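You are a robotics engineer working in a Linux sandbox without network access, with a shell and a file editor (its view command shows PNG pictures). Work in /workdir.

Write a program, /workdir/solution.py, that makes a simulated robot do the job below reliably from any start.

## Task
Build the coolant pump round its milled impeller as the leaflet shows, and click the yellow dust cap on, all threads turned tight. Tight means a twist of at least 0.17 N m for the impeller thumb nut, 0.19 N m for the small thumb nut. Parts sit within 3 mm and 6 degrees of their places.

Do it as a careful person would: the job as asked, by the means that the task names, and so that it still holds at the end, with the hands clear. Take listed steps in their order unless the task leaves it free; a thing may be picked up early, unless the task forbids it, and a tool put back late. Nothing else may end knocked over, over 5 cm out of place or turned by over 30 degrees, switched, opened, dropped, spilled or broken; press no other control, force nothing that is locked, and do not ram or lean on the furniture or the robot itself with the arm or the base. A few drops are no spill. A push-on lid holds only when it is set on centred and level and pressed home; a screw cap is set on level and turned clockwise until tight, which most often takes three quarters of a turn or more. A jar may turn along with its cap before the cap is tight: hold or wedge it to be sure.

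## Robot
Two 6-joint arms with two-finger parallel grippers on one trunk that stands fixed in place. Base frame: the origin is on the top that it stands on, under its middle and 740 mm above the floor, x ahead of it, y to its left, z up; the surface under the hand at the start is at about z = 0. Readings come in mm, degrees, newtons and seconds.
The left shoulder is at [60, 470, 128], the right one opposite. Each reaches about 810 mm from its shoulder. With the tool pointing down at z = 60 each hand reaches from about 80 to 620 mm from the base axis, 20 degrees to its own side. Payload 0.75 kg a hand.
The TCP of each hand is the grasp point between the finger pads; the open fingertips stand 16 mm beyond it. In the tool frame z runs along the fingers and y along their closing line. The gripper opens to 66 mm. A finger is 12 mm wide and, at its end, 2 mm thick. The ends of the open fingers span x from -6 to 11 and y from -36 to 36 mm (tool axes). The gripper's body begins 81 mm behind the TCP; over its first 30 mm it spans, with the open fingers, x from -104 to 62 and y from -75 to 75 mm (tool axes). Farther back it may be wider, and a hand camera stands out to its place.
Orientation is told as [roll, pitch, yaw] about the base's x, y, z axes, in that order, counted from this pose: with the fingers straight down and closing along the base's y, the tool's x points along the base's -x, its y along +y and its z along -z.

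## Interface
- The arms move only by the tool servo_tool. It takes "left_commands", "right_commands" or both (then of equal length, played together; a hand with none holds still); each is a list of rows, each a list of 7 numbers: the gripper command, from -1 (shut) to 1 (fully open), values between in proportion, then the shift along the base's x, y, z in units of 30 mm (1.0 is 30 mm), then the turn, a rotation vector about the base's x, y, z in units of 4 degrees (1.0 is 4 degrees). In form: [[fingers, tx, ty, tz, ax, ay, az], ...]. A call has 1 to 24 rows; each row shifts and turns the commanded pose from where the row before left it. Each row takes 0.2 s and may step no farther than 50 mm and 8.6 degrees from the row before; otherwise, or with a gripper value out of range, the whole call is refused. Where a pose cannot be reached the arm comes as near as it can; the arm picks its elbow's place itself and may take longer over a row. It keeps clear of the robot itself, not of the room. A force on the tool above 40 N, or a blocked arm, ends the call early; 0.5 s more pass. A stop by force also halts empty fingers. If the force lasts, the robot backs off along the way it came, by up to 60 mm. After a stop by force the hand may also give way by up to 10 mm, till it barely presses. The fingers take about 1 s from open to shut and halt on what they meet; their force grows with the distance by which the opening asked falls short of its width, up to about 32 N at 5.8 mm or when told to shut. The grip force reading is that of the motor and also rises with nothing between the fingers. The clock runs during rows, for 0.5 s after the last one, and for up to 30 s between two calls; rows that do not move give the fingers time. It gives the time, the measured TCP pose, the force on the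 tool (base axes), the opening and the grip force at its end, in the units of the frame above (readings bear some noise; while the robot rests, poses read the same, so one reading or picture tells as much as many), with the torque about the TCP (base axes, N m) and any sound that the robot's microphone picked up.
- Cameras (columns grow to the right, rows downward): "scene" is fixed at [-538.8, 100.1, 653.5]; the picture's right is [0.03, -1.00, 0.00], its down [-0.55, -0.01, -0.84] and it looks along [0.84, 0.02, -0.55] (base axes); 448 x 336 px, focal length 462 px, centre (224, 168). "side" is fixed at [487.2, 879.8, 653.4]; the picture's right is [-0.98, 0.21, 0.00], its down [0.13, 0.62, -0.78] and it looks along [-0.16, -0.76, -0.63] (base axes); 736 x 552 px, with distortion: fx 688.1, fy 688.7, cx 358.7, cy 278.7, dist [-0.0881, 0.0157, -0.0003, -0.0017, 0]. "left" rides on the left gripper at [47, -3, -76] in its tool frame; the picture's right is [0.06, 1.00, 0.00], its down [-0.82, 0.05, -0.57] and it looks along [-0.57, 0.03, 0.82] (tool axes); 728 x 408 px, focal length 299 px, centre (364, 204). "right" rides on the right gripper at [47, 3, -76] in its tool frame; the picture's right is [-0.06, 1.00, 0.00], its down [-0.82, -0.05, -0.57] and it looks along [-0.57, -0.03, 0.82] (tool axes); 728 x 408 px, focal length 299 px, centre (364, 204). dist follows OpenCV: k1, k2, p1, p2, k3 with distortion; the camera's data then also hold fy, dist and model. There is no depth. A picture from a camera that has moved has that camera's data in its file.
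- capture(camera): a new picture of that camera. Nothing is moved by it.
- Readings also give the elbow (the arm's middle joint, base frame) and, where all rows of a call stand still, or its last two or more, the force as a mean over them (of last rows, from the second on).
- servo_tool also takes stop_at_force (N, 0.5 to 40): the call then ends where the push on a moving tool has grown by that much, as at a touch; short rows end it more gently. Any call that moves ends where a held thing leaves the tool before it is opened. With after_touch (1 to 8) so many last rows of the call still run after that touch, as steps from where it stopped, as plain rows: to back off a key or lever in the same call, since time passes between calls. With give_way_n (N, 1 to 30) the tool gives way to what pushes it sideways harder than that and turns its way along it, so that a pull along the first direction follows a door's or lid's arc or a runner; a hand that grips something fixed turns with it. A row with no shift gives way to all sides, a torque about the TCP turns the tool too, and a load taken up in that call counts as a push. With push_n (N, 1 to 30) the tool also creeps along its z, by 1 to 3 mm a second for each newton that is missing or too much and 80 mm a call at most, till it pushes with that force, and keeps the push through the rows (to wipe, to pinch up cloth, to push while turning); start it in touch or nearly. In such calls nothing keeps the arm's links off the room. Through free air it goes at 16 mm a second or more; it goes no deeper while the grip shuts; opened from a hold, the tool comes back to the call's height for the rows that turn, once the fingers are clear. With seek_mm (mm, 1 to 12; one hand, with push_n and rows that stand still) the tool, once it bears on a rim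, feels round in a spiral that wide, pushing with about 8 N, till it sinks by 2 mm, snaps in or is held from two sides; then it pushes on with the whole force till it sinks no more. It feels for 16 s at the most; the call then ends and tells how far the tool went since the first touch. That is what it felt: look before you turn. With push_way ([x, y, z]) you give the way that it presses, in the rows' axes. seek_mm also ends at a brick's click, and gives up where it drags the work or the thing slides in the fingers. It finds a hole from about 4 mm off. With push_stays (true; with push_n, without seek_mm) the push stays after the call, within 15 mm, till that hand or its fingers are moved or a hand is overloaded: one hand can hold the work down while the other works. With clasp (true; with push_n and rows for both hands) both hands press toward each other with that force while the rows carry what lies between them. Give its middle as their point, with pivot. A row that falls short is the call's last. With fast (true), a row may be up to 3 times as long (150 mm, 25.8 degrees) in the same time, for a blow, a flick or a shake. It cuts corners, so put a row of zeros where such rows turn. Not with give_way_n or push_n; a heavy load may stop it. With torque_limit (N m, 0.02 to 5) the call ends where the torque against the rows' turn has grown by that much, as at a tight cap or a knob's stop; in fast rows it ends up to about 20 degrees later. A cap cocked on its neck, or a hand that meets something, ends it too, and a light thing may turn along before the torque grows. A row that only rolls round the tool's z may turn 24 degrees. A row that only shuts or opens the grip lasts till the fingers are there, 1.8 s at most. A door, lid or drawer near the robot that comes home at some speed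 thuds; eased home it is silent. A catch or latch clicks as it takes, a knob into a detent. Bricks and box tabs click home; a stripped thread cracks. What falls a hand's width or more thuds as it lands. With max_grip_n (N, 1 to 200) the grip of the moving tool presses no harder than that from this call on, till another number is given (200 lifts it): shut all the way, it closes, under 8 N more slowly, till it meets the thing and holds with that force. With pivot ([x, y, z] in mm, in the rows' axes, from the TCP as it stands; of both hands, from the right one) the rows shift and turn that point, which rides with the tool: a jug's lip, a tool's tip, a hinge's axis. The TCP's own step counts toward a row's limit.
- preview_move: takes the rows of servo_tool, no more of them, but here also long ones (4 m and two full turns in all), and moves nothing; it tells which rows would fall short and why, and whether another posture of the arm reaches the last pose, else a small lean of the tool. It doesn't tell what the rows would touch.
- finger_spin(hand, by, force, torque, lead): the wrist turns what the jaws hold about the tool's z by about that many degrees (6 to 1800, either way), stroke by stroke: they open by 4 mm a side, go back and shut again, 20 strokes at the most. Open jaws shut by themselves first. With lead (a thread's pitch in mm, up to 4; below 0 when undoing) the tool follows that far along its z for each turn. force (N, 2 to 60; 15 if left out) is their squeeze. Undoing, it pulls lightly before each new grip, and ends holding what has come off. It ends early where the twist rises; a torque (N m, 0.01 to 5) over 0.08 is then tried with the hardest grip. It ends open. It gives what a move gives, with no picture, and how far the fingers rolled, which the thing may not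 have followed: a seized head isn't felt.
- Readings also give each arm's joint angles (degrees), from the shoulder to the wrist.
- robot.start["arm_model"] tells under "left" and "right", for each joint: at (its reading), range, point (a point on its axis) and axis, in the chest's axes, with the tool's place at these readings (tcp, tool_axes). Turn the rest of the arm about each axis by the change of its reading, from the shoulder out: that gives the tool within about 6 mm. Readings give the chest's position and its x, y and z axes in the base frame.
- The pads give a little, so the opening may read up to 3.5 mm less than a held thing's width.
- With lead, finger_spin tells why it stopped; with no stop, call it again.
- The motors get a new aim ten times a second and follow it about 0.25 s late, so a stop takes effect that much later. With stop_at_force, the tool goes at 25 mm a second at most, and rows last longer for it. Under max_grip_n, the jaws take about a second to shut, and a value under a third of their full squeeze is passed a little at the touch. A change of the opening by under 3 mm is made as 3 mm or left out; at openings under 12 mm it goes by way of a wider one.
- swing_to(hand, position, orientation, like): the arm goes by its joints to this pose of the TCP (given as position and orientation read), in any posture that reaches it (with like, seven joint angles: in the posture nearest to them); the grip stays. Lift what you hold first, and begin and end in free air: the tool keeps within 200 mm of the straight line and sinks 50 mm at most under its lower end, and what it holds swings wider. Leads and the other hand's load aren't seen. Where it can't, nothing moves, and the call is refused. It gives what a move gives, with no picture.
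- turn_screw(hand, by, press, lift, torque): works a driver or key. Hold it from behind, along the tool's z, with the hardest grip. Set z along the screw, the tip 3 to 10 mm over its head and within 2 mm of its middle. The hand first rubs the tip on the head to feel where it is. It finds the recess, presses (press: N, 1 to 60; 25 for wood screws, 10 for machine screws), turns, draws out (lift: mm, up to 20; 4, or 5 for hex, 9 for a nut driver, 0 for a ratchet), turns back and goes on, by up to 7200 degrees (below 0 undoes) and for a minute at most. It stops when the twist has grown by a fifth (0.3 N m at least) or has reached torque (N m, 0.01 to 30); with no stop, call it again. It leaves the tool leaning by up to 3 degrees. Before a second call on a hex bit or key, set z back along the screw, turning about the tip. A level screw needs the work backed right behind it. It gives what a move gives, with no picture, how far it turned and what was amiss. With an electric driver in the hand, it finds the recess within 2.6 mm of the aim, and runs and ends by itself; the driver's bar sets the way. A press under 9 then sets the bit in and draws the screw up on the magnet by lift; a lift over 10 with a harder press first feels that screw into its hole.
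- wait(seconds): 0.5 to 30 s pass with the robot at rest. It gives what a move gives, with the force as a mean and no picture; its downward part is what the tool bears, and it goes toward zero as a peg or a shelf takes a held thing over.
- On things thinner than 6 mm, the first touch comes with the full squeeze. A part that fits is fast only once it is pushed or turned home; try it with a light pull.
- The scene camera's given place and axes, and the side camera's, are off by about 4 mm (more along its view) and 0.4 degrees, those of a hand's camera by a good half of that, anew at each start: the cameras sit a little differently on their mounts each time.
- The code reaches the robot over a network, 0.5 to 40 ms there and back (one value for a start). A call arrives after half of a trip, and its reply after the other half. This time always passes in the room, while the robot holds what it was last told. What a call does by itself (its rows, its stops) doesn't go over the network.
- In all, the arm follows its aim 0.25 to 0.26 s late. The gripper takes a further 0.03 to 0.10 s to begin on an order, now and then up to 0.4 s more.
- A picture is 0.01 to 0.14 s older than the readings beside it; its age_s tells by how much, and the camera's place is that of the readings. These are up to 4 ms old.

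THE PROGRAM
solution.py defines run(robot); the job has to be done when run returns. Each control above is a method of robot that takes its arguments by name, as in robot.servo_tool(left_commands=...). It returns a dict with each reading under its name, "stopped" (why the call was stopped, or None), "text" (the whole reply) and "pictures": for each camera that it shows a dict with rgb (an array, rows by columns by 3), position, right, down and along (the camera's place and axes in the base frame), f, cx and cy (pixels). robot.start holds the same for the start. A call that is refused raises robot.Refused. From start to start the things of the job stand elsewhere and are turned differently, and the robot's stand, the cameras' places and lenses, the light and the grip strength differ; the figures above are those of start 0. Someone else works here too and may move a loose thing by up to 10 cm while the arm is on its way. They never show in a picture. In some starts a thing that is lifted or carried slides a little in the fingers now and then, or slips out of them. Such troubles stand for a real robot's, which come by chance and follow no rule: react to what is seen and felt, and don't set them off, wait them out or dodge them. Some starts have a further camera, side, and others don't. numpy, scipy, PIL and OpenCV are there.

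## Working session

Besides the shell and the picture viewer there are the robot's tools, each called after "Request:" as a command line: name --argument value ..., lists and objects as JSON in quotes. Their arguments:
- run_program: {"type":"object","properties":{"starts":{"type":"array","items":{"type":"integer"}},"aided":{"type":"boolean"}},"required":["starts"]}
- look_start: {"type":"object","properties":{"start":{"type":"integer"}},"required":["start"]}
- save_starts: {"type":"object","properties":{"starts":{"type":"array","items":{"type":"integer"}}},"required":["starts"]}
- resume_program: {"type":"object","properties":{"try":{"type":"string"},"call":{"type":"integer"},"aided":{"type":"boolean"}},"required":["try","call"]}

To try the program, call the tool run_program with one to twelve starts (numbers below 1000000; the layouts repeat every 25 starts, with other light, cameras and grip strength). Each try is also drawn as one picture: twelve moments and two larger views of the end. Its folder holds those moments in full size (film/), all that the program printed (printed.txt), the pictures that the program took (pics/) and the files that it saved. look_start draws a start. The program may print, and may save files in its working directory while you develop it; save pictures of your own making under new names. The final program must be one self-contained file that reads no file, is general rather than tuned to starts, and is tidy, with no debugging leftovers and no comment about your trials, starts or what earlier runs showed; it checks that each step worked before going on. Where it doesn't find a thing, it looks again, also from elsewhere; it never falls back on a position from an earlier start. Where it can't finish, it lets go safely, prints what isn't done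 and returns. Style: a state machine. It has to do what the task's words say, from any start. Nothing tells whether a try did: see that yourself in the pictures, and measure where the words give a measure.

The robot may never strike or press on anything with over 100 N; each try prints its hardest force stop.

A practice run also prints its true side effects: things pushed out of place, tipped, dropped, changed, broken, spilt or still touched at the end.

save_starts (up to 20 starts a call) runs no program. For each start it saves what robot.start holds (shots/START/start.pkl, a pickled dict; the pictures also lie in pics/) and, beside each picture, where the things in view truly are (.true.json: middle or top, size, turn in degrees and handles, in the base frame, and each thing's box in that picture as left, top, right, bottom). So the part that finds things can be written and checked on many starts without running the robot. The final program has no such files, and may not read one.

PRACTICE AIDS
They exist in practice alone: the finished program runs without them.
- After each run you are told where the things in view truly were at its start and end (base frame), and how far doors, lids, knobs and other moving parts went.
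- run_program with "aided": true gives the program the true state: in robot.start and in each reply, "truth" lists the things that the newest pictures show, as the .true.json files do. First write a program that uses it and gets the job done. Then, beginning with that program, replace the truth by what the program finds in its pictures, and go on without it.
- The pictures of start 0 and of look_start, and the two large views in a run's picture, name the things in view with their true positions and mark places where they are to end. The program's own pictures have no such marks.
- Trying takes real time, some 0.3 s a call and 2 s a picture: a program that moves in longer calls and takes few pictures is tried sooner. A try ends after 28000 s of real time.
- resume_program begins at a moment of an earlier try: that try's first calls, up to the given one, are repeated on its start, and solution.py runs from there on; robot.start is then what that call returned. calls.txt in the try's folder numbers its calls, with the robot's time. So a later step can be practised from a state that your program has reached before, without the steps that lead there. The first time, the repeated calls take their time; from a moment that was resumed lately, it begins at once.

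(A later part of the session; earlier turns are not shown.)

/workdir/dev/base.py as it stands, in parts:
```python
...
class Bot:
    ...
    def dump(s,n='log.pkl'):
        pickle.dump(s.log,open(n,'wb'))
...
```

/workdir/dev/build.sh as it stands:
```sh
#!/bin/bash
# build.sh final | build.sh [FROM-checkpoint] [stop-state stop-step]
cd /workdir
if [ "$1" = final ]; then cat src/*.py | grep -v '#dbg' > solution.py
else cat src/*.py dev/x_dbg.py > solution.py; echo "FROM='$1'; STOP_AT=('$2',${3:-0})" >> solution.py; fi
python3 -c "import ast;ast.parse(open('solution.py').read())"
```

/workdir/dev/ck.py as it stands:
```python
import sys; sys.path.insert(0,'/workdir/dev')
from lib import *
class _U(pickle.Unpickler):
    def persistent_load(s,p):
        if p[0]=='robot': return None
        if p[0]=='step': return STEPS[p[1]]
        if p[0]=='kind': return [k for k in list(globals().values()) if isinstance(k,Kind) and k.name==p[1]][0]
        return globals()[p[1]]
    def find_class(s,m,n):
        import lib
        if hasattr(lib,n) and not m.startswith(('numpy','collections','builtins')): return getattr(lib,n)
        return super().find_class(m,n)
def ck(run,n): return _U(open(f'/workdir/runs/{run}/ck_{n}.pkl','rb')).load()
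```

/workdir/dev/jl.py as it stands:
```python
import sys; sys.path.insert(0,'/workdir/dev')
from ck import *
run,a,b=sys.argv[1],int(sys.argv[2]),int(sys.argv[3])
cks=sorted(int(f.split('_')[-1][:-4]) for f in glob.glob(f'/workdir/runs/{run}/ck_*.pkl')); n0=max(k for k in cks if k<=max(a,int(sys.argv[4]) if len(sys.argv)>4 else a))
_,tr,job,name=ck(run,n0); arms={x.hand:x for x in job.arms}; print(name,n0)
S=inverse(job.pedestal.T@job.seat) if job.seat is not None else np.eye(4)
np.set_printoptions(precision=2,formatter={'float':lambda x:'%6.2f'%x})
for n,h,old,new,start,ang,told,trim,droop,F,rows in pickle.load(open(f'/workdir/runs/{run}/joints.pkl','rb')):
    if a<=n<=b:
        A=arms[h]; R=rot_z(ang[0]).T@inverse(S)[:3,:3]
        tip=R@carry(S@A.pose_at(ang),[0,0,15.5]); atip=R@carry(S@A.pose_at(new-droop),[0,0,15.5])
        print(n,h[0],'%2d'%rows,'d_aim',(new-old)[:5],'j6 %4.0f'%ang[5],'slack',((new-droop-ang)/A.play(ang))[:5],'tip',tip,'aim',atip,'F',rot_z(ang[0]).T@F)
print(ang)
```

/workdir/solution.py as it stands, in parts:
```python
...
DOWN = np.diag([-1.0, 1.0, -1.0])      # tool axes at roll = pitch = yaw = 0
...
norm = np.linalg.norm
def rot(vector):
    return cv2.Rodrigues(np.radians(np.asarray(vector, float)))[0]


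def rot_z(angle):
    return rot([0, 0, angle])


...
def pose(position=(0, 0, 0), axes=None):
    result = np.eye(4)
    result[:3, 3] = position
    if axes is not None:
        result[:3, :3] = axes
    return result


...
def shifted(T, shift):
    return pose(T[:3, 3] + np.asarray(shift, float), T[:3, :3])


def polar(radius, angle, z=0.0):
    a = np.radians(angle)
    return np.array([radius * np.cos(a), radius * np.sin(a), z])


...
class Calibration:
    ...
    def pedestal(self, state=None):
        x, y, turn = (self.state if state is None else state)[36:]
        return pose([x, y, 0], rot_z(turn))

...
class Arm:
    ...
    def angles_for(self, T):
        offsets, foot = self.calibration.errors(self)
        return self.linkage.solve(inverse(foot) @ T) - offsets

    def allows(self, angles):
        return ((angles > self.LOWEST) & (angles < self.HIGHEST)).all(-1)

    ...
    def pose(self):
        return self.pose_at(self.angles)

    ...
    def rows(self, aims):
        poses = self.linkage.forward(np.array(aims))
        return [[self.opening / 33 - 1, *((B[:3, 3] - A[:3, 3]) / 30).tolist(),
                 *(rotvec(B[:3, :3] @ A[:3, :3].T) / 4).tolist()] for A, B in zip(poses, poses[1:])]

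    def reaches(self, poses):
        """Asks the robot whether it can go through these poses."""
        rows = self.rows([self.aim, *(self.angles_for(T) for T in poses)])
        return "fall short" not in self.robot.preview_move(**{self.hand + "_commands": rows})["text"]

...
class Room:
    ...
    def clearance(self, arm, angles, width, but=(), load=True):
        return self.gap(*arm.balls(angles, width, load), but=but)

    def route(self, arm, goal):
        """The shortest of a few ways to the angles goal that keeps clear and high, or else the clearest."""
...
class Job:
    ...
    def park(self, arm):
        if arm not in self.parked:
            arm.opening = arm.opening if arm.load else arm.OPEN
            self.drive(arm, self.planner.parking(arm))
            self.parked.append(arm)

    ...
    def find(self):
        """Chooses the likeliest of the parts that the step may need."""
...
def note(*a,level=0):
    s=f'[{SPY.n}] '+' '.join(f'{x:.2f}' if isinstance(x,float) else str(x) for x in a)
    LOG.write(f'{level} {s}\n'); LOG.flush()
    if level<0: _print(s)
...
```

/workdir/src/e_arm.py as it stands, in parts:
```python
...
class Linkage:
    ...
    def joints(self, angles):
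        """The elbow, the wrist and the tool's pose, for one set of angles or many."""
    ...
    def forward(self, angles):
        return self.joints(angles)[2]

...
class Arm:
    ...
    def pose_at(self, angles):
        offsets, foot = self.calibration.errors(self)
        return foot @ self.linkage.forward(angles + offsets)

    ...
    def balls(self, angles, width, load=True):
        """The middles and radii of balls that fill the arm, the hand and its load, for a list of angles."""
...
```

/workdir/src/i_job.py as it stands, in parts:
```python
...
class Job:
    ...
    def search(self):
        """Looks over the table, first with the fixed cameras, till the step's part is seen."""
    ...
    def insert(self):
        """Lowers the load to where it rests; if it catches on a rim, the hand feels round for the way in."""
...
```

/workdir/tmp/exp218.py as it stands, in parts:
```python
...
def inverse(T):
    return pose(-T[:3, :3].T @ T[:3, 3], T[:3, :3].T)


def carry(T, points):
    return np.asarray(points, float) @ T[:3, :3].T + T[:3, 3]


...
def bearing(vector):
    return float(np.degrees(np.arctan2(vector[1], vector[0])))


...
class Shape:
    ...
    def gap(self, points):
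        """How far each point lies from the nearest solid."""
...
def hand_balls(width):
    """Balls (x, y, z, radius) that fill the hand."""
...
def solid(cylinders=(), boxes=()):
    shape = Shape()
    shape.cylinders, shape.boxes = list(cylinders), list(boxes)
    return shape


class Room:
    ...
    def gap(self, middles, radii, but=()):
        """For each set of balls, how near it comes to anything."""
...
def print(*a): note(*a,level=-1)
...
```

View /workdir/tmp/v.png

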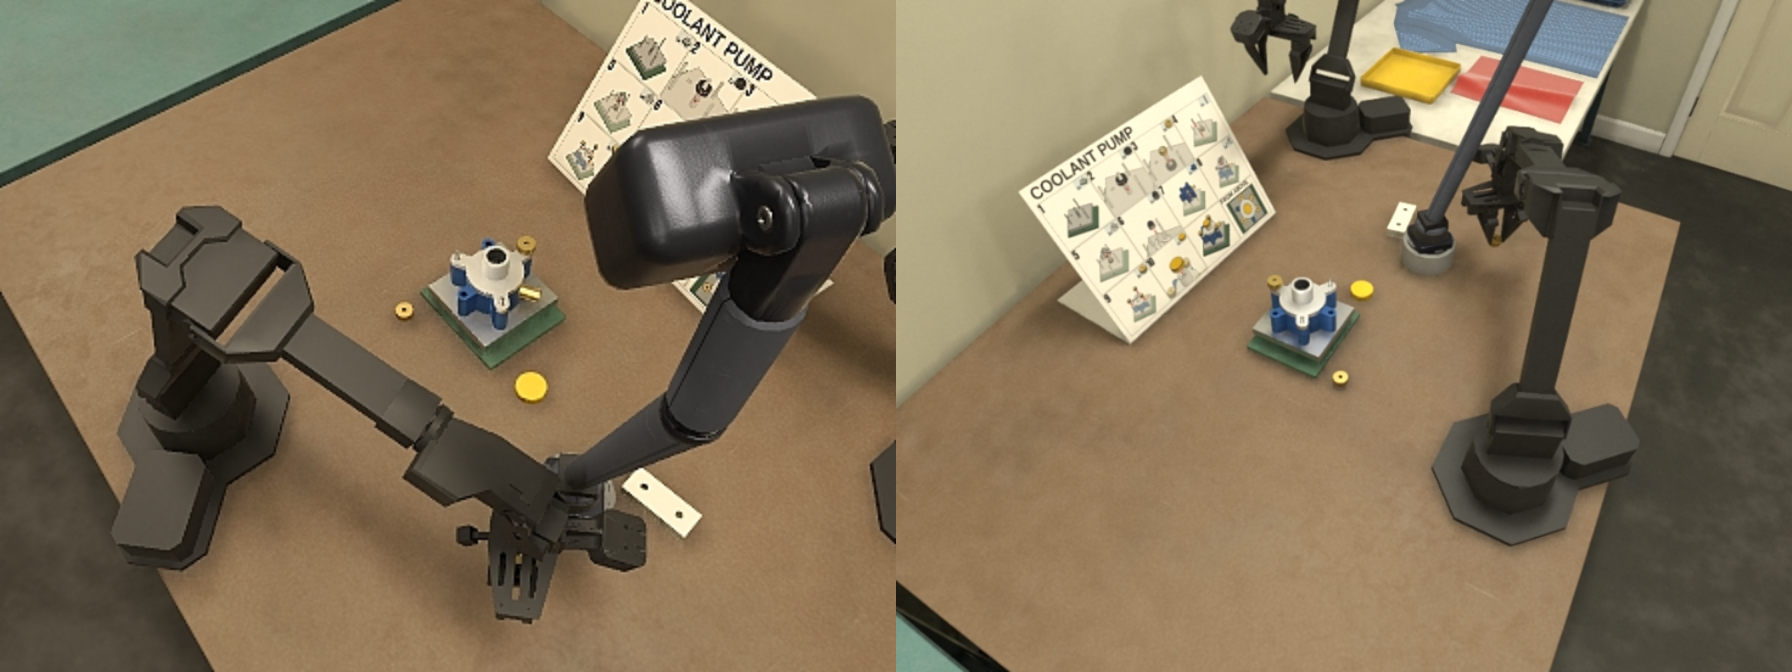

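```bash
cd /workdir; dev/build.sh /workdir/runs/020_start205/ck_615.pkl; cat >> solution.py <<'E'
def experiment(job):
    import re
    for a in job.arms: job.park(a)
    room=job.room; rng=np.random.default_rng(0); out=[]
    room.things=[]; room.pedestal.T=None; room.fixtures=room.fixtures[:4]
    for arm in job.arms:
        n=0
        while n<130:
            own=n%3==0
            c=arm.linkage.shoulder*[1,1,0] if own else np.array([-30,0,0])
            p=c+polar(rng.uniform(60,230),rng.uniform(0,360),rng.uniform(15,200) if n%2 else rng.uniform(15,60))
            T=pose(p,rot_z(rng.uniform(0,360))@DOWN@rot([0,rng.choice([0,0,-8,-16,-30,16]),0]))
            d=rng.normal(size=3); d[2]=abs(d[2])*.7; d/=norm(d)
            A=arm.angles_for(np.array([shifted(T,d*k) for k in np.arange(80,-1,-8)]))
            if not arm.allows(A).all() or A[:,2].min()<45: continue
            g=room.clearance(arm,A,66)
            if g[0]<35 or g[-1]>(10 if own else -5): continue
            path=room.route(arm,A[0])
            if room.clearance(arm,path,66).min()<30: continue
            path=path[np.linspace(0,len(path)-1,13).round().astype(int)]
            aims=[*path,*A[1:]]
            try: t=job.robot.preview_move(**{arm.hand+'_commands':arm.rows([arm.aim,*aims])})['text']
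            except job.robot.Refused as e: t='REF '+str(e)
            out.append((arm.hand,own,np.array(aims),t)); n+=1
    pickle.dump(out,open('bound.pkl','wb'))
    note(Counter(re.sub(r'[\d.]+','#',o[3][o[3].find('('):])[:120] for o in out),level=-1)
E
```

```text
(no output)
```

Request:
resume_program --try "020_start205" --call 615 --aided true

```text
start 205: the program ran to its end; ended at 773 s after 261 calls; force stops 0; side effects: none; picture: runs/022_start205/film.png
truly, at the start (base frame, mm): shaft seal middle [155.0, 83.0, 5.0], turned -108.0 degrees; bronze spacer middle [302.0, 204.0, 5.0], turned -140.0 degrees; milled impeller middle [566.0, 344.0, 16.0], turned 26.0 degrees; dowel pin middle [72.0, -86.0, 24.0], turned -150.0 degrees; dowel pin middle [29.0, -111.0, 24.0], turned -150.0 degrees; pump casing middle [447.0, 125.0, 20.0], turned -148.0 degrees; inlet cover middle [218.0, -160.0, 19.0], turned 33.0 degrees; impeller thumb nut middle [512.0, 246.0, 11.0], turned -142.0 degrees; dust cap middle [-101.0, -232.0, 7.0], turned -60.0 degrees; small thumb nut middle [130.0, -231.0, 8.0], turned -75.0 degrees; small thumb nut middle [150.0, 147.0, 8.0], turned -58.0 degrees; small thumb nut middle [155.0, -367.0, 8.0], turned 24.0 degrees; leaflet middle [587.0, -129.0, 133.0], turned -141.0 degrees
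truly, at the end (base frame, mm): shaft seal middle [276.0, 49.0, 44.0], turned -108.0 degrees; bronze spacer middle [276.0, 49.0, 53.0], turned -157.0 degrees; milled impeller middle [276.0, 49.0, 73.0], turned -16.0 degrees; dowel pin middle [326.0, 63.0, 46.0], turned -120.0 degrees; dowel pin middle [239.0, 86.0, 46.0], turned -120.0 degrees; pump casing middle [275.0, 47.0, 60.0], turned -135.0 degrees; inlet cover middle [284.0, 40.0, 99.0], turned -135.0 degrees; impeller thumb nut middle [276.0, 50.0, 99.0], turned 177.0 degrees; dust cap middle [-101.0, -232.0, 7.0], turned -60.0 degrees; small thumb nut middle [313.0, 12.0, 96.0], turned -18.0 degrees; small thumb nut middle [289.0, 101.0, 96.0], turned -16.0 degrees; small thumb nut middle [155.0, -367.0, 8.0], turned 24.0 degrees; dowel holder middle [51.0, -100.0, 10.0], turned -150.0 degrees; pump pedestal middle [276.0, 50.0, 51.0], turned -135.0 degrees
[876] Counter({"(row #: the arm would meet the robot's body; short by # mm and # degrees; no clear posture reaches the last pose from he": 224, 'h': 36})
calls 876 cpu 11
```

```bash
cd /workdir; cp runs/022_start205/bound.pkl tmp/bound.pkl; cat > tmp/b1.py <<'E'
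import sys,re; sys.path.insert(0,'/workdir/dev')
from ck import *
_,tr,job,name=ck('020_start205',615); arms={a.hand:a for a in job.arms}; room=job.room
out=pickle.load(open('/workdir/tmp/bound.pkl','rb'))
print(out[0][3]); print([o[3] for o in out if '(' not in o[3]][0])
fx=room.fixtures[:4]
for own in (False,True):
  rows=[]
  for h,o,aims,t in out:
    if o!=own: continue
    m=re.search(r'\(row (\d+)',t); k=int(m[1])-1 if m else None
    A=arms[h]; 
    M,R=A.balls(aims,66)
    G=np.array([(sh.gap(carry(inverse(T),M))-R) for sh,T in fx]) # fixture, row, ball
    kk=k if k is not None else len(aims)-1
    f,b=np.unravel_index(G[:,kk].argmin(),G[:,kk].shape)
    rows.append((k if k is not None else 99,G[:,max(kk-1,0)].min(),G[:,kk].min(),f,b,h,M[kk,b],aims[kk]))
  print('own',own)
  import collections
  by=collections.defaultdict(list)
  for r in rows: by[(r[3],r[4] if r[4]<15 else 15 if r[4]<75 else 16+r[4]-75,r[0]==99)].append(r)
  for key in sorted(by): print(key,len(by[key]),'gap at first short',np.round(sorted(r[2] for r in by[key])).astype(int), 'early',sum(r[0]<13 for r in by[key]))
E
python3 tmp/b1.py
```

```text
left hand would fall short: row 20, 21, 22, 23 (row 20: the arm would meet the robot's body; short by 10.0 mm and 0.0 degrees; no clear posture reaches the last pose from here; it does with the tool turned by [23.0, -17.0, 8.0] degrees about the base axes)
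every row is in reach
own False
(np.int64(0), np.int64(5), False) 1 gap at first short [-7] early 0
(np.int64(0), np.int64(9), False) 2 gap at first short [ 0 10] early 0
(np.int64(0), np.int64(10), False) 1 gap at first short [-5] early 0
(np.int64(0), np.int64(12), False) 4 gap at first short [-5 -5 -3  0] early 0
(np.int64(0), np.int64(12), True) 1 gap at first short [-5] early 0
(np.int64(0), 15, False) 55 gap at first short [-10  -7  -7  -6  -6  -6  -5  -5  -5  -5  -4  -3  -3  -3  -3  -3  -3  -2  -2  -2  -2  -2  -2  -1   0   0   0   0   1   1   1   1   1   1   2   2   2   2   3   3   4   4   4   4   4   4   5
   6   7   8   8   8   9   9  10] early 0
(np.int64(1), np.int64(0), False) 10 gap at first short [-8 -8 -7 -6 -5 -4 -3 -3  1  5] early 0
(np.int64(1), np.int64(4), False) 10 gap at first short [-17 -16 -12 -10 -10  -9  -9  -8  -3  -2] early 0
(np.int64(1), np.int64(5), False) 10 gap at first short [-14 -12  -9  -6  -6  -3  -3   0   3   4] early 0
(np.int64(1), np.int64(5), True) 2 gap at first short [-16  -5] early 0
(np.int64(1), np.int64(9), False) 11 gap at first short [-14 -13 -12 -12 -12 -11 -11  -9  -6  -5   1] early 0
(np.int64(1), np.int64(9), True) 3 gap at first short [-15  -9  -7] early 0
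(np.int64(1), np.int64(10), False) 37 gap at first short [-22 -16 -14 -12 -11  -8  -8  -8  -8  -7  -7  -6  -6  -6  -5  -5  -5  -4  -4  -3  -3  -2  -2  -1  -1   1   2   2   3   4   5   5   6   7   8   8  11] early 0
(np.int64(1), np.int64(10), True) 2 gap at first short [-8 -6] early 0
(np.int64(1), np.int64(12), False) 12 gap at first short [-9 -7 -5 -5 -5 -4 -3 -3 -3 -2  1  2] early 0
(np.int64(1), 15, False) 1 gap at first short [3] early 0
(np.int64(1), np.int64(20), False) 1 gap at first short [4] early 0
(np.int64(1), np.int64(20), True) 2 gap at first short [-9 -5] early 0
(np.int64(1), np.int64(21), False) 3 gap at first short [-27 -11  -8] early 0
(np.int64(1), np.int64(21), True) 4 gap at first short [-16  -9  -8  -6] early 0
own True
(np.int64(2), np.int64(0), False) 1 gap at first short [12] early 0
(np.int64(2), np.int64(4), False) 3 gap at first short [13 15 21] early 0
(np.int64(2), np.int64(9), False) 4 gap at first short [ 5  8  8 20] early 0
(np.int64(2), np.int64(10), False) 6 gap at first short [-22  -9   8  19  21  21] early 0
(np.int64(2), np.int64(10), True) 1 gap at first short [1] early 0
(np.int64(2), np.int64(12), False) 3 gap at first short [-1  0 26] early 0
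(np.int64(2), np.int64(13), False) 1 gap at first short [7] early 0
(np.int64(2), 15, False) 18 gap at first short [-34 -31 -25  -7   6  14  15  16  18  19  23  25  26  30  34  36  37  42] early 1
(np.int64(2), 15, True) 7 gap at first short [-19 -15  -7  -7  -4   2  10] early 0
(np.int64(3), np.int64(0), False) 2 gap at first short [-7 18] early 0
(np.int64(3), np.int64(4), False) 1 gap at first short [27] early 0
(np.int64(3), np.int64(5), False) 4 gap at first short [ 0 11 14 25] early 0
(np.int64(3), np.int64(9), False) 4 gap at first short [-1 16 16 16] early 0
(np.int64(3), np.int64(10), True) 1 gap at first short [7] early 0
(np.int64(3), np.int64(12), False) 1 gap at first short [-6] early 0
(np.int64(3), 15, False) 18 gap at first short [-15 -13 -10  -8   7   8  12  13  15  15  18  20  30  30  34  35  41  43] early 0
(np.int64(3), 15, True) 13 gap at first short [-22 -16 -11  -8  -4  -4  -3  -3  -1   3   3   4   6] early 0
```

```bash
cd /workdir; cat >> tmp/b1.py <<'E'
print()
rows=[]
for h,o,aims,t in out:
    if not o: continue
    m=re.search(r'\(row (\d+)',t); k=int(m[1])-1 if m else None
    A=arms[h]; kk=k if k is not None else len(aims)-1
    M,R=A.balls(aims[[kk]],66); M=M[0]-A.linkage.shoulder*[1,1,0]; T=A.pose_at(aims[kk]); p=T[:3,3]-A.linkage.shoulder*[1,1,0]
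    w=A.linkage.joints(aims[kk])[1]-A.linkage.shoulder*[1,1,0]
    r=norm(M[:75,:2],axis=1)-R[:75]; low=M[:75,2]-R[:75]<140
    rows.append((round(bearing(p)*np.sign(A.linkage.shoulder[1])),'SHORT' if k is not None else 'ok',round(norm(p[:2])),round(p[2]),'wrist',round(norm(w[:2])),'minr',round(r[low].min()) if low.any() else None,round(r.min()),int(r.argmin()),aims[kk].round().astype(int)))
for r in sorted(rows,key=lambda r:(r[1],r[0])): print(*r)
E
python3 tmp/b1.py | tail -90
```

```text
(np.int64(3), 15, True) 13 gap at first short [-22 -16 -11  -8  -4  -4  -3  -3  -1   3   3   4   6] early 0

-170 SHORT 176 109 wrist 175 minr 117 97 0 [171 -31 142  -2  69  97]
-166 SHORT 78 133 wrist 77 minr 38 7 4 [-166  -58  149   -1   90 -120]
-158 SHORT 234 50 wrist 234 minr 155 155 5 [159 -12 140  -2  52  76]
-155 SHORT 133 107 wrist 132 minr 114 68 12 [-155  -42  148   -1   75   -5]
-155 SHORT 178 48 wrist 198 minr 109 109 10 [ 150  -18  147    4   58 -145]
-152 SHORT 197 21 wrist 196 minr 119 119 9 [-152  -15  149   -1   46  -69]
-146 SHORT 210 66 wrist 196 minr 127 127 9 [141 -21 145   7  53 -71]
-138 SHORT 141 97 wrist 140 minr 94 86 9 [-138  -39  149   -1   71  -33]
-138 SHORT 163 81 wrist 212 minr 131 96 10 [-145  -20  141    6   74 -160]
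-134 SHORT 181 48 wrist 178 minr 96 96 9 [ 103  -18  153   32   59 -127]
-130 SHORT 133 60 wrist 184 minr 111 61 10 [-124  -23  148   -5   71  167]
-123 SHORT 168 40 wrist 167 minr 100 100 9 [-123  -24  152   -1   53  -48]
-116 SHORT 149 94 wrist 101 minr 70 47 9 [ 75 -47 158  30  69 -97]
-115 SHORT 147 104 wrist 157 minr 90 74 4 [ 106  -35  146    5   73 -119]
-111 SHORT 119 59 wrist 173 minr 79 79 12 [-110  -25  150   -1   72   -2]
-106 SHORT 157 72 wrist 225 minr 114 114 66 [-128  -13  142   17   78 -152]
-103 SHORT 139 24 wrist 189 minr 71 71 10 [-111  -15  151    6   60 -164]
-99 SHORT 181 42 wrist 161 minr 92 92 0 [-116  -25  154   20   50   88]
-95 SHORT 162 73 wrist 126 minr 94 76 9 [ 79 -39 156  14  56 -68]
-92 SHORT 149 57 wrist 203 minr 98 98 66 [  66  -14  147   19   71 -148]
-72 SHORT 127 39 wrist 178 minr 90 90 12 [-79 -20 151   4  65  14]
-71 SHORT 118 19 wrist 172 minr 79 79 12 [-74 -17 154   2  60   5]
-61 SHORT 97 101 wrist 68 minr 72 21 12 [ 64 -60 156  -3  76   7]
-60 SHORT 162 68 wrist 168 minr 90 85 9 [-41 -28 150 -18  64 -65]
-58 SHORT 155 21 wrist 186 minr 96 96 0 [ 75 -14 152 -17  54 141]
-57 SHORT 136 89 wrist 136 minr 88 80 5 [ 58 -39 151  -2  68  35]
-24 SHORT 150 75 wrist 117 minr 74 63 0 [  6 -42 156  14  59 108]
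-19 SHORT 147 71 wrist 168 minr 99 78 10 [ -25  -29  149    5   68 -146]
-19 SHORT 170 49 wrist 149 minr 96 96 9 [ 13 -30 155   5  50 -52]
-10 SHORT 155 85 wrist 181 minr 95 83 4 [ -44  -24  148   26   75 -132]
-6 SHORT 157 59 wrist 156 minr 79 79 5 [  7 -30 152  -2  58  65]
10 SHORT 145 50 wrist 228 minr 114 105 10 [ -26   -8  143   11   73 -162]
17 SHORT 127 98 wrist 116 minr 53 34 9 [ -30  -43  156   29   80 -117]
21 SHORT 166 49 wrist 180 minr 98 98 0 [-12 -22 150 -10  57 129]
22 SHORT 167 40 wrist 185 minr 106 106 10 [ -27  -19  150    4   56 -140]
33 SHORT 141 74 wrist 187 minr 103 79 10 [ 43 -24 146  -8  73 155]
40 SHORT 128 100 wrist 153 minr 73 62 5 [ 20 -35 148  13  78  50]
54 SHORT 147 78 wrist 200 minr 95 94 0 [-25 -19 146 -24  76 144]
55 SHORT 152 60 wrist 184 minr 94 94 5 [-69 -22 148  10  66  39]
62 SHORT 161 46 wrist 197 minr 95 95 4 [  32  -14  149   26   67 -141]
63 SHORT 74 133 wrist 73 minr 28 -2 5 [ 84 -59 149  -8  92  97]
66 SHORT 156 52 wrist 105 minr 74 74 12 [-73 -42 161   7  46 -31]
72 SHORT 150 57 wrist 176 minr 85 85 9 [ 89 -24 150 -15  65 -46]
73 SHORT 139 79 wrist 181 minr 95 95 68 [-60 -26 147 -12  73 -31]
79 SHORT 179 35 wrist 129 minr 58 58 10 [  88  -31  160  -13   39 -142]
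81 SHORT 186 42 wrist 91 minr 86 67 14 [ 67 -41 167  27  30 -48]
88 SHORT 168 43 wrist 150 minr 91 91 5 [-79 -28 155 -11  49  58]
91 SHORT 145 46 wrist 210 minr 99 99 63 [-65 -11 147 -22  70 152]
95 SHORT 78 119 wrist 78 minr 66 14 12 [-94 -57 152  -2  86  -9]
96 SHORT 132 49 wrist 182 minr 97 97 12 [ 87 -21 150   6  67  19]
96 SHORT 169 36 wrist 169 minr 105 105 5 [-95 -23 153  -2  50  41]
100 SHORT 168 36 wrist 191 minr 101 101 4 [  84  -17  149   16   58 -132]
107 SHORT 165 43 wrist 196 minr 105 105 5 [ 93 -17 148  13  62  40]
110 SHORT 78 139 wrist 34 minr 65 3 14 [-145  -70  152   11   90  122]
123 SHORT 140 93 wrist 184 minr 99 80 10 [134 -27 144  -9  78 152]
131 SHORT 173 39 wrist 179 minr 96 96 9 [-112  -20  151  -21   54  -63]
138 SHORT 183 50 wrist 102 minr 88 75 14 [113 -39 164  36  41 -76]
146 SHORT 223 61 wrist 173 minr 101 101 10 [139 -25 150  11  43 143]
149 SHORT 174 49 wrist 220 minr 137 137 65 [140 -13 143   8  66  23]
152 SHORT 188 43 wrist 188 minr 101 101 10 [ 152  -20  148    0   53 -146]
153 SHORT 201 106 wrist 243 minr 160 141 10 [162 -16 132 -10  78 148]
153 SHORT 229 65 wrist 228 minr 171 155 10 [153 -15 139   0  57 132]
158 SHORT 192 54 wrist 192 minr 118 118 5 [158 -21 147   0  56  57]
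158 SHORT 242 67 wrist 245 minr 169 165 0 [-151  -12  136  -12   57  105]
163 SHORT 228 58 wrist 227 minr 163 163 12 [163 -14 140   0  55   1]
169 SHORT 231 66 wrist 176 minr 145 145 12 [-170  -25  149    1   40  -11]
-145 ok 74 144 wrist 93 minr 45 26 4 [ 134  -54  146    3   94 -143]
-124 ok 70 169 wrist 69 minr None -8 4 [ 125  -60  143   -2   97 -108]
-118 ok 81 170 wrist 173 minr None 40 10 [-135  -34  137    7  107 -166]
-111 ok 122 139 wrist 84 minr 83 20 9 [  58  -56  152   27   88 -101]
-71 ok 115 139 wrist 137 minr 72 46 5 [ 49 -42 144  11  88  53]
-18 ok 101 163 wrist 101 minr None 23 0 [ 19 -52 141  -2  90 105]
5 ok 115 114 wrist 127 minr 63 45 0 [  8 -43 148  -9  80 123]
6 ok 174 26 wrist 200 minr 87 87 10 [ -2 -14 148  -5  53 164]
9 ok 82 164 wrist 116 minr None 29 66 [ -34  -48  141    8   99 -140]
16 ok 138 107 wrist 138 minr 81 63 5 [-15 -40 148  -2  73  61]
62 ok 123 115 wrist 123 minr 69 47 5 [-61 -45 148  -2  77  88]
64 ok 153 109 wrist 139 minr 94 72 9 [ 55 -40 147   7  71 -66]
68 ok 84 151 wrist 84 minr 46 7 5 [ 68 -56 145   0  92  69]
71 ok 78 147 wrist 78 minr 51 18 4 [  71  -58  146    0   93 -132]
80 ok 142 104 wrist 147 minr 84 65 0 [-68 -37 147 -10  73 108]
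103 ok 75 171 wrist 76 minr None -2 4 [-59 -58 143 -17 100 -71]
109 ok 108 159 wrist 91 minr None 19 5 [-77 -54 144 -18  89  86]
114 ok 129 127 wrist 118 minr 79 43 0 [ 88 -46 147  16  81  86]
115 ok 117 111 wrist 184 minr 73 72 66 [  86  -27  144   16   89 -150]
121 ok 81 146 wrist 28 minr 79 -7 11 [101 -72 150   8  88 150]
130 ok 165 30 wrist 191 minr 81 81 10 [ 126  -17  149    3   56 -161]
169 ok 77 169 wrist 78 minr None 13 12 [-168  -58  142   -2   96    5]
```

```bash
cd /workdir; cat > tmp/b2.py <<'E'
import sys,re; sys.path.insert(0,'/workdir/dev')
from ck import *
from scipy.optimize import differential_evolution
_,tr,job,name=ck('020_start205',615); arms={a.hand:a for a in job.arms}; room=job.room
out=pickle.load(open('/workdir/tmp/bound.pkl','rb'))
S=[];Y=[];AN=[];EL=[]
for h,o,aims,t in out:
    if not o: continue
    m=re.search(r'\(row (\d+)',t); k=int(m[1])-1 if m else None; A=arms[h]
    sel=[(22,0),(20,0)] if k is None else [(k,1),(k-1,0)] if k>12 else []
    for kk,y in sel:
        T=A.linkage.forward(aims[kk]); hb=hand_balls(66); el,wr,_=A.linkage.joints(aims[kk]); o0=A.linkage.shoulder*[1,1,0]
        S.append(np.vstack([carry(T,hb[:,:3]),wr])-o0); Y.append(y); AN.append(aims[kk]); EL.append(el-o0)
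S=np.array(S);Y=np.array(Y);AN=np.array(AN);EL=np.array(EL);R=np.r_[hand_balls(66)[:,3],30]
sh=np.array([0,0,128.])
def seg(P,a,b):
    d=b-a; t=np.clip(((P-a[...,None,:])*d[...,None,:]).sum(-1)/(d*d).sum(-1)[...,None],0,1); return norm(P-a[...,None,:]-t[...,None]*d[...,None,:],axis=-1)
def parts(x):
    g=[(solid([(0,0,x[0],0,0,x[1])]).gap(S)-R).min(1),(solid([(0,0,x[2],0,0,x[3])]).gap(S)-R).min(1),(solid(boxes=[(-100,0,0,x[4],x[5],0,x[6])]).gap(S)-R).min(1),x[7]+x[8]*(AN[:,1]+20)-AN[:,2]]
    return np.array(g)
def loss(x):
    g=parts(x).min(0); return np.maximum(np.where(Y==1,g+2,2-g),0).clip(0,15).sum()
r=differential_evolution(loss,[(60,160),(10,90),(40,130),(60,220),(40,160),(20,120),(20,120),(140,175),(-.5,.5)],seed=0,maxiter=60,popsize=12,tol=1e-3)
print(r.x,r.fun,len(Y)); g=parts(r.x); G=g.min(0)
print('short',np.round(np.sort(G[Y==1]))); print('ok',np.round(np.sort(G[Y==0]))); print(np.bincount(g.argmin(0)[Y==1]))
E
python3 tmp/b2.py
```

```text
[ 92.14  89.96 112.07  86.03  91.08  62.04  93.83 170.67   0.41] 201.58541156384268 174
short [-13. -12. -11. -11. -11. -11. -10.  -9.  -9.  -8.  -8.  -8.  -7.  -7.  -7.  -6.  -6.  -4.  -4.  -4.  -4.  -4.  -4.  -3.  -3.  -3.  -3.  -3.  -3.  -2.  -2.  -2.  -2.  -2.  -2.  -2.  -2.
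  -2.  -2.  -2.  -2.  -2.  -2.  -1.  -1.  -1.  -1.  -1.  -0.  -0.   0.   0.   1.   2.   2.   2.   3.   3.   3.   4.   5.   5.   6.   9.  16.]
ok [-8. -5. -5. -5. -5. -5. -4. -4. -4. -4. -3. -2. -1. -1. -1. -0. -0. -0.  0.  1.  1.  1.  1.  1.  2.  2.  2.  2.  2.  2.  2.  2.  2.  3.  3.  3.  3.  3.  3.  3.  3.  3.  4.  4.  4.  4.  5.
  5.  5.  5.  5.  6.  6.  6.  6.  6.  6.  7.  7.  7.  7.  7.  7.  8.  8.  8.  8.  8.  9.  9. 10. 10. 11. 11. 11. 11. 12. 12. 12. 12. 12. 12. 13. 13. 13. 13. 13. 14. 14. 15. 15. 15. 15. 15.
 16. 16. 17. 18. 18. 19. 19. 21. 21. 23. 25. 25. 26. 28. 32.]
[ 2 43 16  4]
```

```bash
cd /workdir; W=200 dev/lg 020_start214 1 | awk -F'[][]' '$2>=262' | grep -v "sees \|overview" | head -150
```

```text
left_joint angles: [73.3, 29.9, 0.0, 78.3, -0.6, 64.5, -5.8]
[263] == check impeller t=276
[264]   pedestal True share 0.55 n 161 [-0.   0.2  0.8 -0.   0.  -0. ]
[264]  CHECK impeller share 0.68 n 66 [ 0.1 -0.2  0.4  0.1  0.1 -0.2] seat 0.68 others 0.41
[264]    truth milled impeller [-0.  0. 73.] [58.0, 89.0] tilt 0 ped [205.0, -21.0] -135.00
[264] == next_step impeller thumb nut t=0
[264] == find impeller thumb nut t=0
[264] == approach impeller thumb nut t=0
[264]  plan right lean 0 direct True cost 3 [ 49.6  22.1 100.8  -0.4  56.9   2.3] [ 335.2 -153.1   -0.4]
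[268]  plan right lean 0 direct True cost -1 [ 49.8  22.3 100.8  -0.4  56.7   2.5] [ 334.1 -151.7   -1.8]
[269] == pick impeller thumb nut t=0
[273]   spot share 0.74 [-0.7 -0.5  0.7 -0.1 -0.1  0. ]
[277]   at grasp [ 0.5  0.2  0.5  0.   0.5 -0.3]
[279]   load share 0.62 [ 0.1 -0.   0.4 -0.2 -0.  -0. ] w 20.90
[282]   load share 0.65 [-0.  -0.1  0.2 -0.  -0.1 -0. ] w 20.90
[282] == align impeller thumb nut t=0
[283]   stopped: stopped in row 5 (right hand): the held thing left the tool; the commanded pose is now the measured one
[283] Trouble: the impeller thumb nut has slipped out of the fingers
[283] == recover impeller thumb nut t=302
[286] == carry_on impeller thumb nut t=305
[286] == check impeller thumb nut t=305
[287]   pedestal True share 0.69 n 175 [ 0.4 -0.7 -1.3 -0.5  0.1  0.1]
[287]  CHECK impeller thumb nut share 0.16 n 35 [ 0.3 -0.3  0.2  0.3  0.2  0. ] seat 0.16 others 0.22
[289]   pedestal True share 0.82 n 201 [ 0.6 -2.6 -0.3 -0.2  0.3  0.4]
[289]  CHECK impeller thumb nut share 0.38 n 49 [-0.7  0.5  1.6  0.1 -0.5 -0. ] seat 0.26 others 0.23
[291]   pedestal True share 0.80 n 203 [-1.8  2.1 -0.6 -0.2  0.2 -0.3]
[291]  CHECK impeller thumb nut share 0.40 n 49 [-0.8 -1.3  1.1 -0.2  0.6 -0. ] seat 0.24 others 0.26
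[294]   pedestal True share 0.75 n 196 [ 0.1 -0.7  0.2 -0.   0.3 -0.3]
[294]  CHECK impeller thumb nut share 0.39 n 48 [ 0.2  0.6  1.8 -0.6 -0.1  0. ] seat 0.21 others 0.21
[294] == find impeller thumb nut t=0
[294] == search impeller thumb nut t=0
[372] == search impeller thumb nut t=0
[439] == search impeller thumb nut t=0
[505] == search impeller thumb nut t=0
[515] == find impeller thumb nut t=0
[515] == approach impeller thumb nut t=0
[515]  plan right lean 0 direct True cost 18 [ 65.   19.6 104.7  -0.3  55.4 -57.5] [ 234.6 -104.8    0.6]
[517] Traceback (most recent call last):
    self.room.mirages += [self.thing] * (self.thing.scale < 1)
```

```bash
cd /workdir; W=200 dev/lg 020_start212 1 | awk -F'[][]' '$2>=690 && $2<=790' | grep -v "sees \|overview" | head -80; python3 dev/jl.py 020_start212 745 756
```

```text
[691]   load share 0.84 [-0.  -0.   0.1  0.5 -0.2  0. ] w 23.70
[691] == align small thumb nut t=0
[694]   load share 0.75 [ 0.  -0.  -0.2  0.   0.  -0. ] w 23.30
[694]   pedestal True share 0.79 n 77 [-0.5  0.3 -1.4 -0.1  0.  -0.2]
[699]   pedestal True share 0.78 n 52 [ 0.3 -0.1 -0.9 -0.1  0.  -0.1]
[701]   load share 0.80 [ 0.   0.   0.   0.3 -0.1  0. ] w 23.30
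[703]   off 2 [ 0.1 -0.5  0.8] [-0.1  0.4  0. ]
[703] == insert small thumb nut t=0
[709]   lower 3.00 [ 0.4 -0.9  2.1] [7.4, 19.2, 9.8]
[709] == screw small thumb nut t=838
[711]   stroke 273 tip [-0.1 -0.2 16.2] j6 149 w 23.1 Tq 0.04 [2.4, 5.6, 1.4] [ 0.1 -0.2  0.3  0.4 -0.1  5.3]
[715]   recentre [ 0.2 -0.8 -4.4] [ 0.7 -0.2  3. ]
[718]   stroke 572 tip [ 0.1 -0.2  9.9] j6 149 w 23.1 Tq 0.00 [0.8, 0.7, 0.3] [ 0.3  0.1  0.5  0.5 -0.9  4. ]
[724]   stroke 871 tip [ 0.2 -0.3 10. ] j6 149 w 23.1 Tq 0.06 [3.5, 7.8, 2.3] [ 0.4 -0.2  1.5  0.4 -2.5  5.2]
[728]   recentre [1.9 0.1 1. ] [ 1.6 -0.5  1.3]
[731]   stroke 1170 tip [-1.   0.5 10.1] j6 149 w 23.3 Tq 0.07 [-5.6, -17.7, -6.2] [ 1.2 -0.3  0.4  1.3 -1.3  4. ]
[737]   stroke 1469 tip [ 1.2 -1.  13.7] j6 150 w 23.1 Tq 0.03 [2.7, 8.5, 0.6] [-0.4 -0.3  0.9  0.6 -0.8  2.4]
[741]   recentre [ 0.9 -1.5 -4.9] [ 0.9 -0.5  1.5]
[744]   stroke 1768 tip [-0.1 -0.   7.6] j6 149 w 23.1 Tq 0.00 [4.8, 10.8, 0.3] [ 0.2 -0.3  0.7  1.  -0.6  3.5]
[750]   stroke 2067 tip [-1.6  0.8  9. ] j6 150 w 23.3 Tq 0.05 [4.6, 10.3, 3.1] [ 1.1 -0.3  0.1  2.1 -1.4  3.1]
[754]   recentre [-0.2 -0.7 -4.5] [-0.4 -1.2 -4.4]
[755] Trouble: the hand has strayed from the small thumb nut
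[755] == recover small thumb nut t=914
[757] == carry_on small thumb nut t=917
[757] == check small thumb nut t=917
[758]   pedestal True share 0.59 n 96 [-0.5  0.5  0.6  0.2  0.2  0. ]
[758]  CHECK small thumb nut share 0.81 n 54 [-0.1 -0.5  1.4  0.2 -0.2 -0. ] seat 0.81 others 0.81
[758]    truth small thumb nut [ 46.  -26.2  96. ] [88.0, 104.0] tilt 0 ped [276.0, 50.0] -135.00
[758] == retake small thumb nut t=0
[760]   pedestal True share 0.64 n 74 [-0.2 -0.4 -0.8 -0.1  0.  -0. ]
[768]   load share 0.83 [-0.  -0.1  0.1  0.7 -0.4  0. ] w 23.10
[768] == insert small thumb nut t=0
[768] == screw small thumb nut t=0
[770]   stroke 2099 tip [-1.2 -0.5 10. ] j6 -93 w 23.1 Tq 0.05 [1.3, 4.6, -0.7] [-0.5 -0.3  0.1  0.1 -0.4  3.8]
[771]   stroke 2175 tip [-0.7  0.7 10. ] j6 -18 w 23.1 Tq -0.20 [0.0, -1.2, 0.1] [-0.4  1.4  0.6 -0.6  0.2 -1. ]
[773]   tighten j6 -16.4 Tq 0.263
[774]   tighten j6 -13.8 Tq 0.306
[774] == release small thumb nut t=936
[777] == check small thumb nut t=938
[778]   pedestal True share 0.66 n 143 [ 0.2  0.6  0.9  0.2  0.4 -0.2]
[778]  CHECK small thumb nut share 0.89 n 55 [-0.2  0.   1.5 -0.4 -0.4  0. ] seat 0.89 others 0.89
[778]    truth small thumb nut [ 46.  -26.2  96. ] [88.0, 104.0] tilt 0 ped [276.0, 50.0] -135.00
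[778] == next_step dust cap t=0
[778] == find dust cap t=0
[778] == approach dust cap t=0
[778]  plan right lean -16 direct True cost 7 [110.5  -7.8 145.3   3.8  26.2 -16.7] [ -42.7 -213.7   -0.6]
[780]  plan right lean -16 direct True cost 4 [110.1  -8.1 145.4   4.   26.5 -17.3] [ -40.9 -213.8    0.5]
[781] == pick dust cap t=0
[785]   spot share 0.85 [-0.1  0.2  0.2  0.  -0.   0. ]
[789]   at grasp [ 1.7  0.4 -0.1  0.1  0.6  0.6]
screw 709
745 r  1 d_aim [  0.00   0.00   0.00  -0.01   0.00] j6  149 slack [  0.53  -0.22  -0.35   1.87   0.99] tip [  0.02  -0.12   7.59] aim [ -0.10   1.25  10.93] F [ 11.68   0.46  -0.40]
746 r  1 d_aim [  0.00   0.00   0.00   0.00   0.00] j6  149 slack [  0.49  -0.22  -0.46  -0.16   1.17] tip [ -0.02   0.77   7.22] aim [ -0.10   1.25  10.93] F [ 18.60   0.08   3.70]
747 r 14 d_aim [  0.00   0.00   0.00   0.00   0.00] j6 -149 slack [ -0.11  -0.25   0.63  -0.24  -0.85] tip [  0.18   1.46   9.82] aim [ -0.10   1.25  10.92] F [ 17.57   0.69   3.80]
748 r  1 d_aim [  0.03   0.00  -0.47   0.06   0.35] j6 -150 slack [  0.18  -0.25  -0.44   0.15  -0.03] tip [ -0.61   1.46   9.43] aim [  0.44   1.71  13.37] F [ -9.64  -0.97  -5.50]
749 r  1 d_aim [  0.00   0.00   0.00   0.00   0.00] j6 -150 slack [  0.50  -0.16  -0.73   1.73  -0.30] tip [ -1.39   0.46   9.71] aim [  0.44   1.71  13.38] F [  3.44  -0.30  -0.60]
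750 r 14 d_aim [  0.00   0.00   0.00   0.00   0.00] j6  150 slack [  1.47  -0.27  -0.51   2.72  -0.65] tip [ -1.40  -1.02   9.00] aim [  0.44   1.71  13.37] F [ 11.20  -1.34   3.10]
751 r  1 d_aim [ -0.02   0.00   0.00  -0.13   0.14] j6  150 slack [  1.31  -0.28  -0.46   1.53  -0.22] tip [ -1.40  -1.02   9.00] aim [ -0.09   1.05  13.36] F [ 17.39  -0.37   4.40]
752 r  1 d_aim [  0.00   0.00   0.00   0.00   0.00] j6  150 slack [  1.43  -0.27  -0.36  -0.97  -0.12] tip [ -1.09  -0.13   9.34] aim [ -0.09   1.05  13.36] F [-10.13  -0.42  -5.10]
753 r 14 d_aim [  0.00   0.00   0.00   0.00   0.00] j6 -149 slack [  1.04  -0.29   0.81  -0.38  -0.62] tip [  0.72   0.04  12.21] aim [ -0.09   1.05  13.36] F [  6.40   0.30   0.70]
754 r  1 d_aim [  0.00   0.00   0.78  -0.10  -0.74] j6 -150 slack [  0.94  -0.33   2.55  -0.90  -3.20] tip [  1.28  -0.02  12.20] aim [ -0.44   0.67   9.24] F [ 10.10   0.51   3.70]
755 r  2 d_aim [ -0.03   0.04  -1.42   0.13   0.96] j6 -150 slack [  0.59  -0.29   0.62  -0.04  -0.77] tip [  1.85   0.25  14.71] aim [  1.56   0.90  16.32] F [-14.59  -0.53  -5.30]
756 r  1 d_aim [  0.00   0.00   0.00   0.00   0.00] j6 -150 slack [  0.49  -0.24   0.54   0.42  -0.49] tip [  2.00   0.17  15.00] aim [  1.56   0.90  16.33] F [ -1.12  -0.45  -1.70]
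[ 46.46 -28.26 112.72  -2.20  94.81  -0.93]
```

```bash
cd /workdir; cat > tmp/j3.py <<'E'
import sys; sys.path.insert(0,'/workdir/dev')
from ck import *
rows=[]
for run in sorted(glob.glob('/workdir/runs/020_*')):
    J=pickle.load(open(run+'/joints.pkl','rb'))
    for n,h,old,new,start,ang,told,trim,droop,F,r in J:
        if told[5]<-200 and np.abs((new-old)[:5]).max()<1e-6: rows.append((int(run[-3:]),n,h=='left',ang[1],ang[2],*(ang-start)[:5],*(new-droop-start)[:5]))
R=np.array(rows); print(len(R))
for lo,hi in ((30,50),(50,56),(56,62),(62,70),(70,80),(80,95),(95,130)):
    m=(R[:,4]>lo)&(R[:,4]<=hi)
    if m.any(): print(lo,hi,m.sum(),'mean',R[m,5:10].mean(0),'sd',R[m,5:10].std(0),'corr e/p %.2f'%np.corrcoef(R[m,7],R[m,9])[0,1])
m=np.abs(R[:,7])>.2
for r in R[m][:40]: print(r)
E
python3 tmp/j3.py
```

```text
231
50 56 20 mean [ 0.01 -0.01 -0.14 -0.03  0.06] sd [0.08 0.05 0.21 0.1  0.2 ] corr e/p -0.63
56 62 34 mean [ 0.01 -0.04  0.05 -0.05 -0.04] sd [0.04 0.05 0.18 0.12 0.21] corr e/p -0.65
62 70 2 mean [ 0.01  0.01  0.34 -0.18 -0.19] sd [0.   0.02 0.36 0.09 0.08] corr e/p -1.00
70 80 60 mean [-0.02 -0.02 -0.03 -0.02 -0.  ] sd [0.09 0.05 0.11 0.12 0.15] corr e/p -0.50
80 95 66 mean [-0.04 -0.01 -0.03 -0.01  0.07] sd [0.07 0.04 0.11 0.15 0.17] corr e/p -0.52
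95 130 49 mean [-0.04 -0.02 -0.03 -0.03  0.08] sd [0.12 0.04 0.1  0.13 0.15] corr e/p -0.24
[201.   490.     1.    22.87  80.12  -0.07   0.01   0.48   0.15  -0.46   0.01   0.17   0.43  -0.04  -0.19]
[201.   733.     1.    11.2   97.56   0.08   0.02  -0.24   0.27   0.13   0.09  -0.11  -0.27   0.24   0.05]
[202.   481.     1.    33.82  62.1    0.01  -0.01   0.69  -0.27  -0.27   0.12   0.24   0.32  -0.19   0.04]
[202.   488.     1.    35.07  59.34  -0.03  -0.11   0.32  -0.09  -0.26   0.14   0.13   0.14  -0.08  -0.03]
[202.   713.     1.    22.69  80.09  -0.06  -0.02  -0.26  -0.02   0.4   -0.07   0.     0.06  -0.12   0.13]
[205.   305.     1.    25.1   77.5    0.03   0.09  -0.26   0.08   0.06  -0.08  -0.31   0.03   0.07   0.18]
[205.   516.     1.    36.24  58.15  -0.13  -0.15   0.33  -0.13  -0.15  -0.07  -0.25   0.2   -0.06   0.07]
[205.   597.     1.    17.6   88.23  -0.06   0.02  -0.2    0.12   0.53  -0.01  -0.23   0.03   0.03   0.15]
[207.   329.     1.    24.57  77.07   0.12   0.14  -0.44   0.04   0.26   0.14   0.08  -0.2   -0.08   0.28]
[207.   344.     1.    24.39  78.21  -0.04  -0.18   0.22  -0.09  -0.08   0.01  -0.47   0.13  -0.16   0.12]
[207.   516.     1.    34.39  59.73   0.01  -0.13   0.31  -0.    -0.22   0.06  -0.38  -0.01   0.02   0.14]
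[207.   744.     0.    39.17  52.19   0.05   0.05  -0.49  -0.04   0.3    0.12  -0.17   0.    -0.01   0.12]
[207.   750.     0.    39.16  51.81   0.03  -0.04  -0.23  -0.01   0.23   0.1   -0.25  -0.01   0.17  -0.09]
[211.   300.     1.    13.57  95.02  -0.12  -0.03  -0.2    0.18  -0.09  -0.    -0.62   0.21   0.08  -0.05]
[212.   510.     1.    35.99  58.22  -0.01  -0.05   0.52   0.01  -0.62  -0.09   0.01   0.55   0.04  -0.46]
[212.   621.     1.    15.81  90.45   0.07  -0.05   0.27  -0.16  -0.08   0.01   0.19   0.16  -0.08   0.3 ]
[212.   747.     0.    38.54  54.07   0.07   0.03  -0.54   0.01   0.53   0.06  -0.27  -0.23  -0.02   0.31]
[212.   753.     0.    38.59  53.52   0.05   0.02  -0.59  -0.06   0.13   0.17  -0.33  -0.18  -0.11  -0.03]
[213.   509.     1.    36.07  58.33  -0.01  -0.1    0.27   0.11  -0.17  -0.04  -0.35   0.43  -0.08  -0.13]
[213.   516.     1.    35.72  58.28  -0.03  -0.05   0.4   -0.03  -0.17  -0.01  -0.86   0.61  -0.09  -0.31]
[213.   530.     1.    36.08  58.62  -0.01  -0.07   0.25  -0.03  -0.15  -0.    -0.38   0.28  -0.07   0.09]
[213.   608.     1.    17.47  88.09  -0.08   0.01   0.2   -0.02   0.    -0.16   0.36   0.17  -0.13  -0.  ]
[213.   740.     0.    37.95  53.79  -0.13  -0.11  -0.29  -0.11   0.13  -0.25  -0.14  -0.14  -0.02   0.08]
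[217.   564.     1.    23.95  78.63  -0.04   0.03   0.25   0.13  -0.08  -0.09   0.23   0.39   0.03   0.12]
[217.   590.     1.    23.36  79.54  -0.04   0.08  -0.36  -0.03   0.24  -0.15   0.03  -0.06  -0.01   0.15]
[217.   800.     1.    11.82  96.93  -0.13   0.04   0.23  -0.11  -0.04  -0.07   0.28   0.46  -0.12  -0.18]
```

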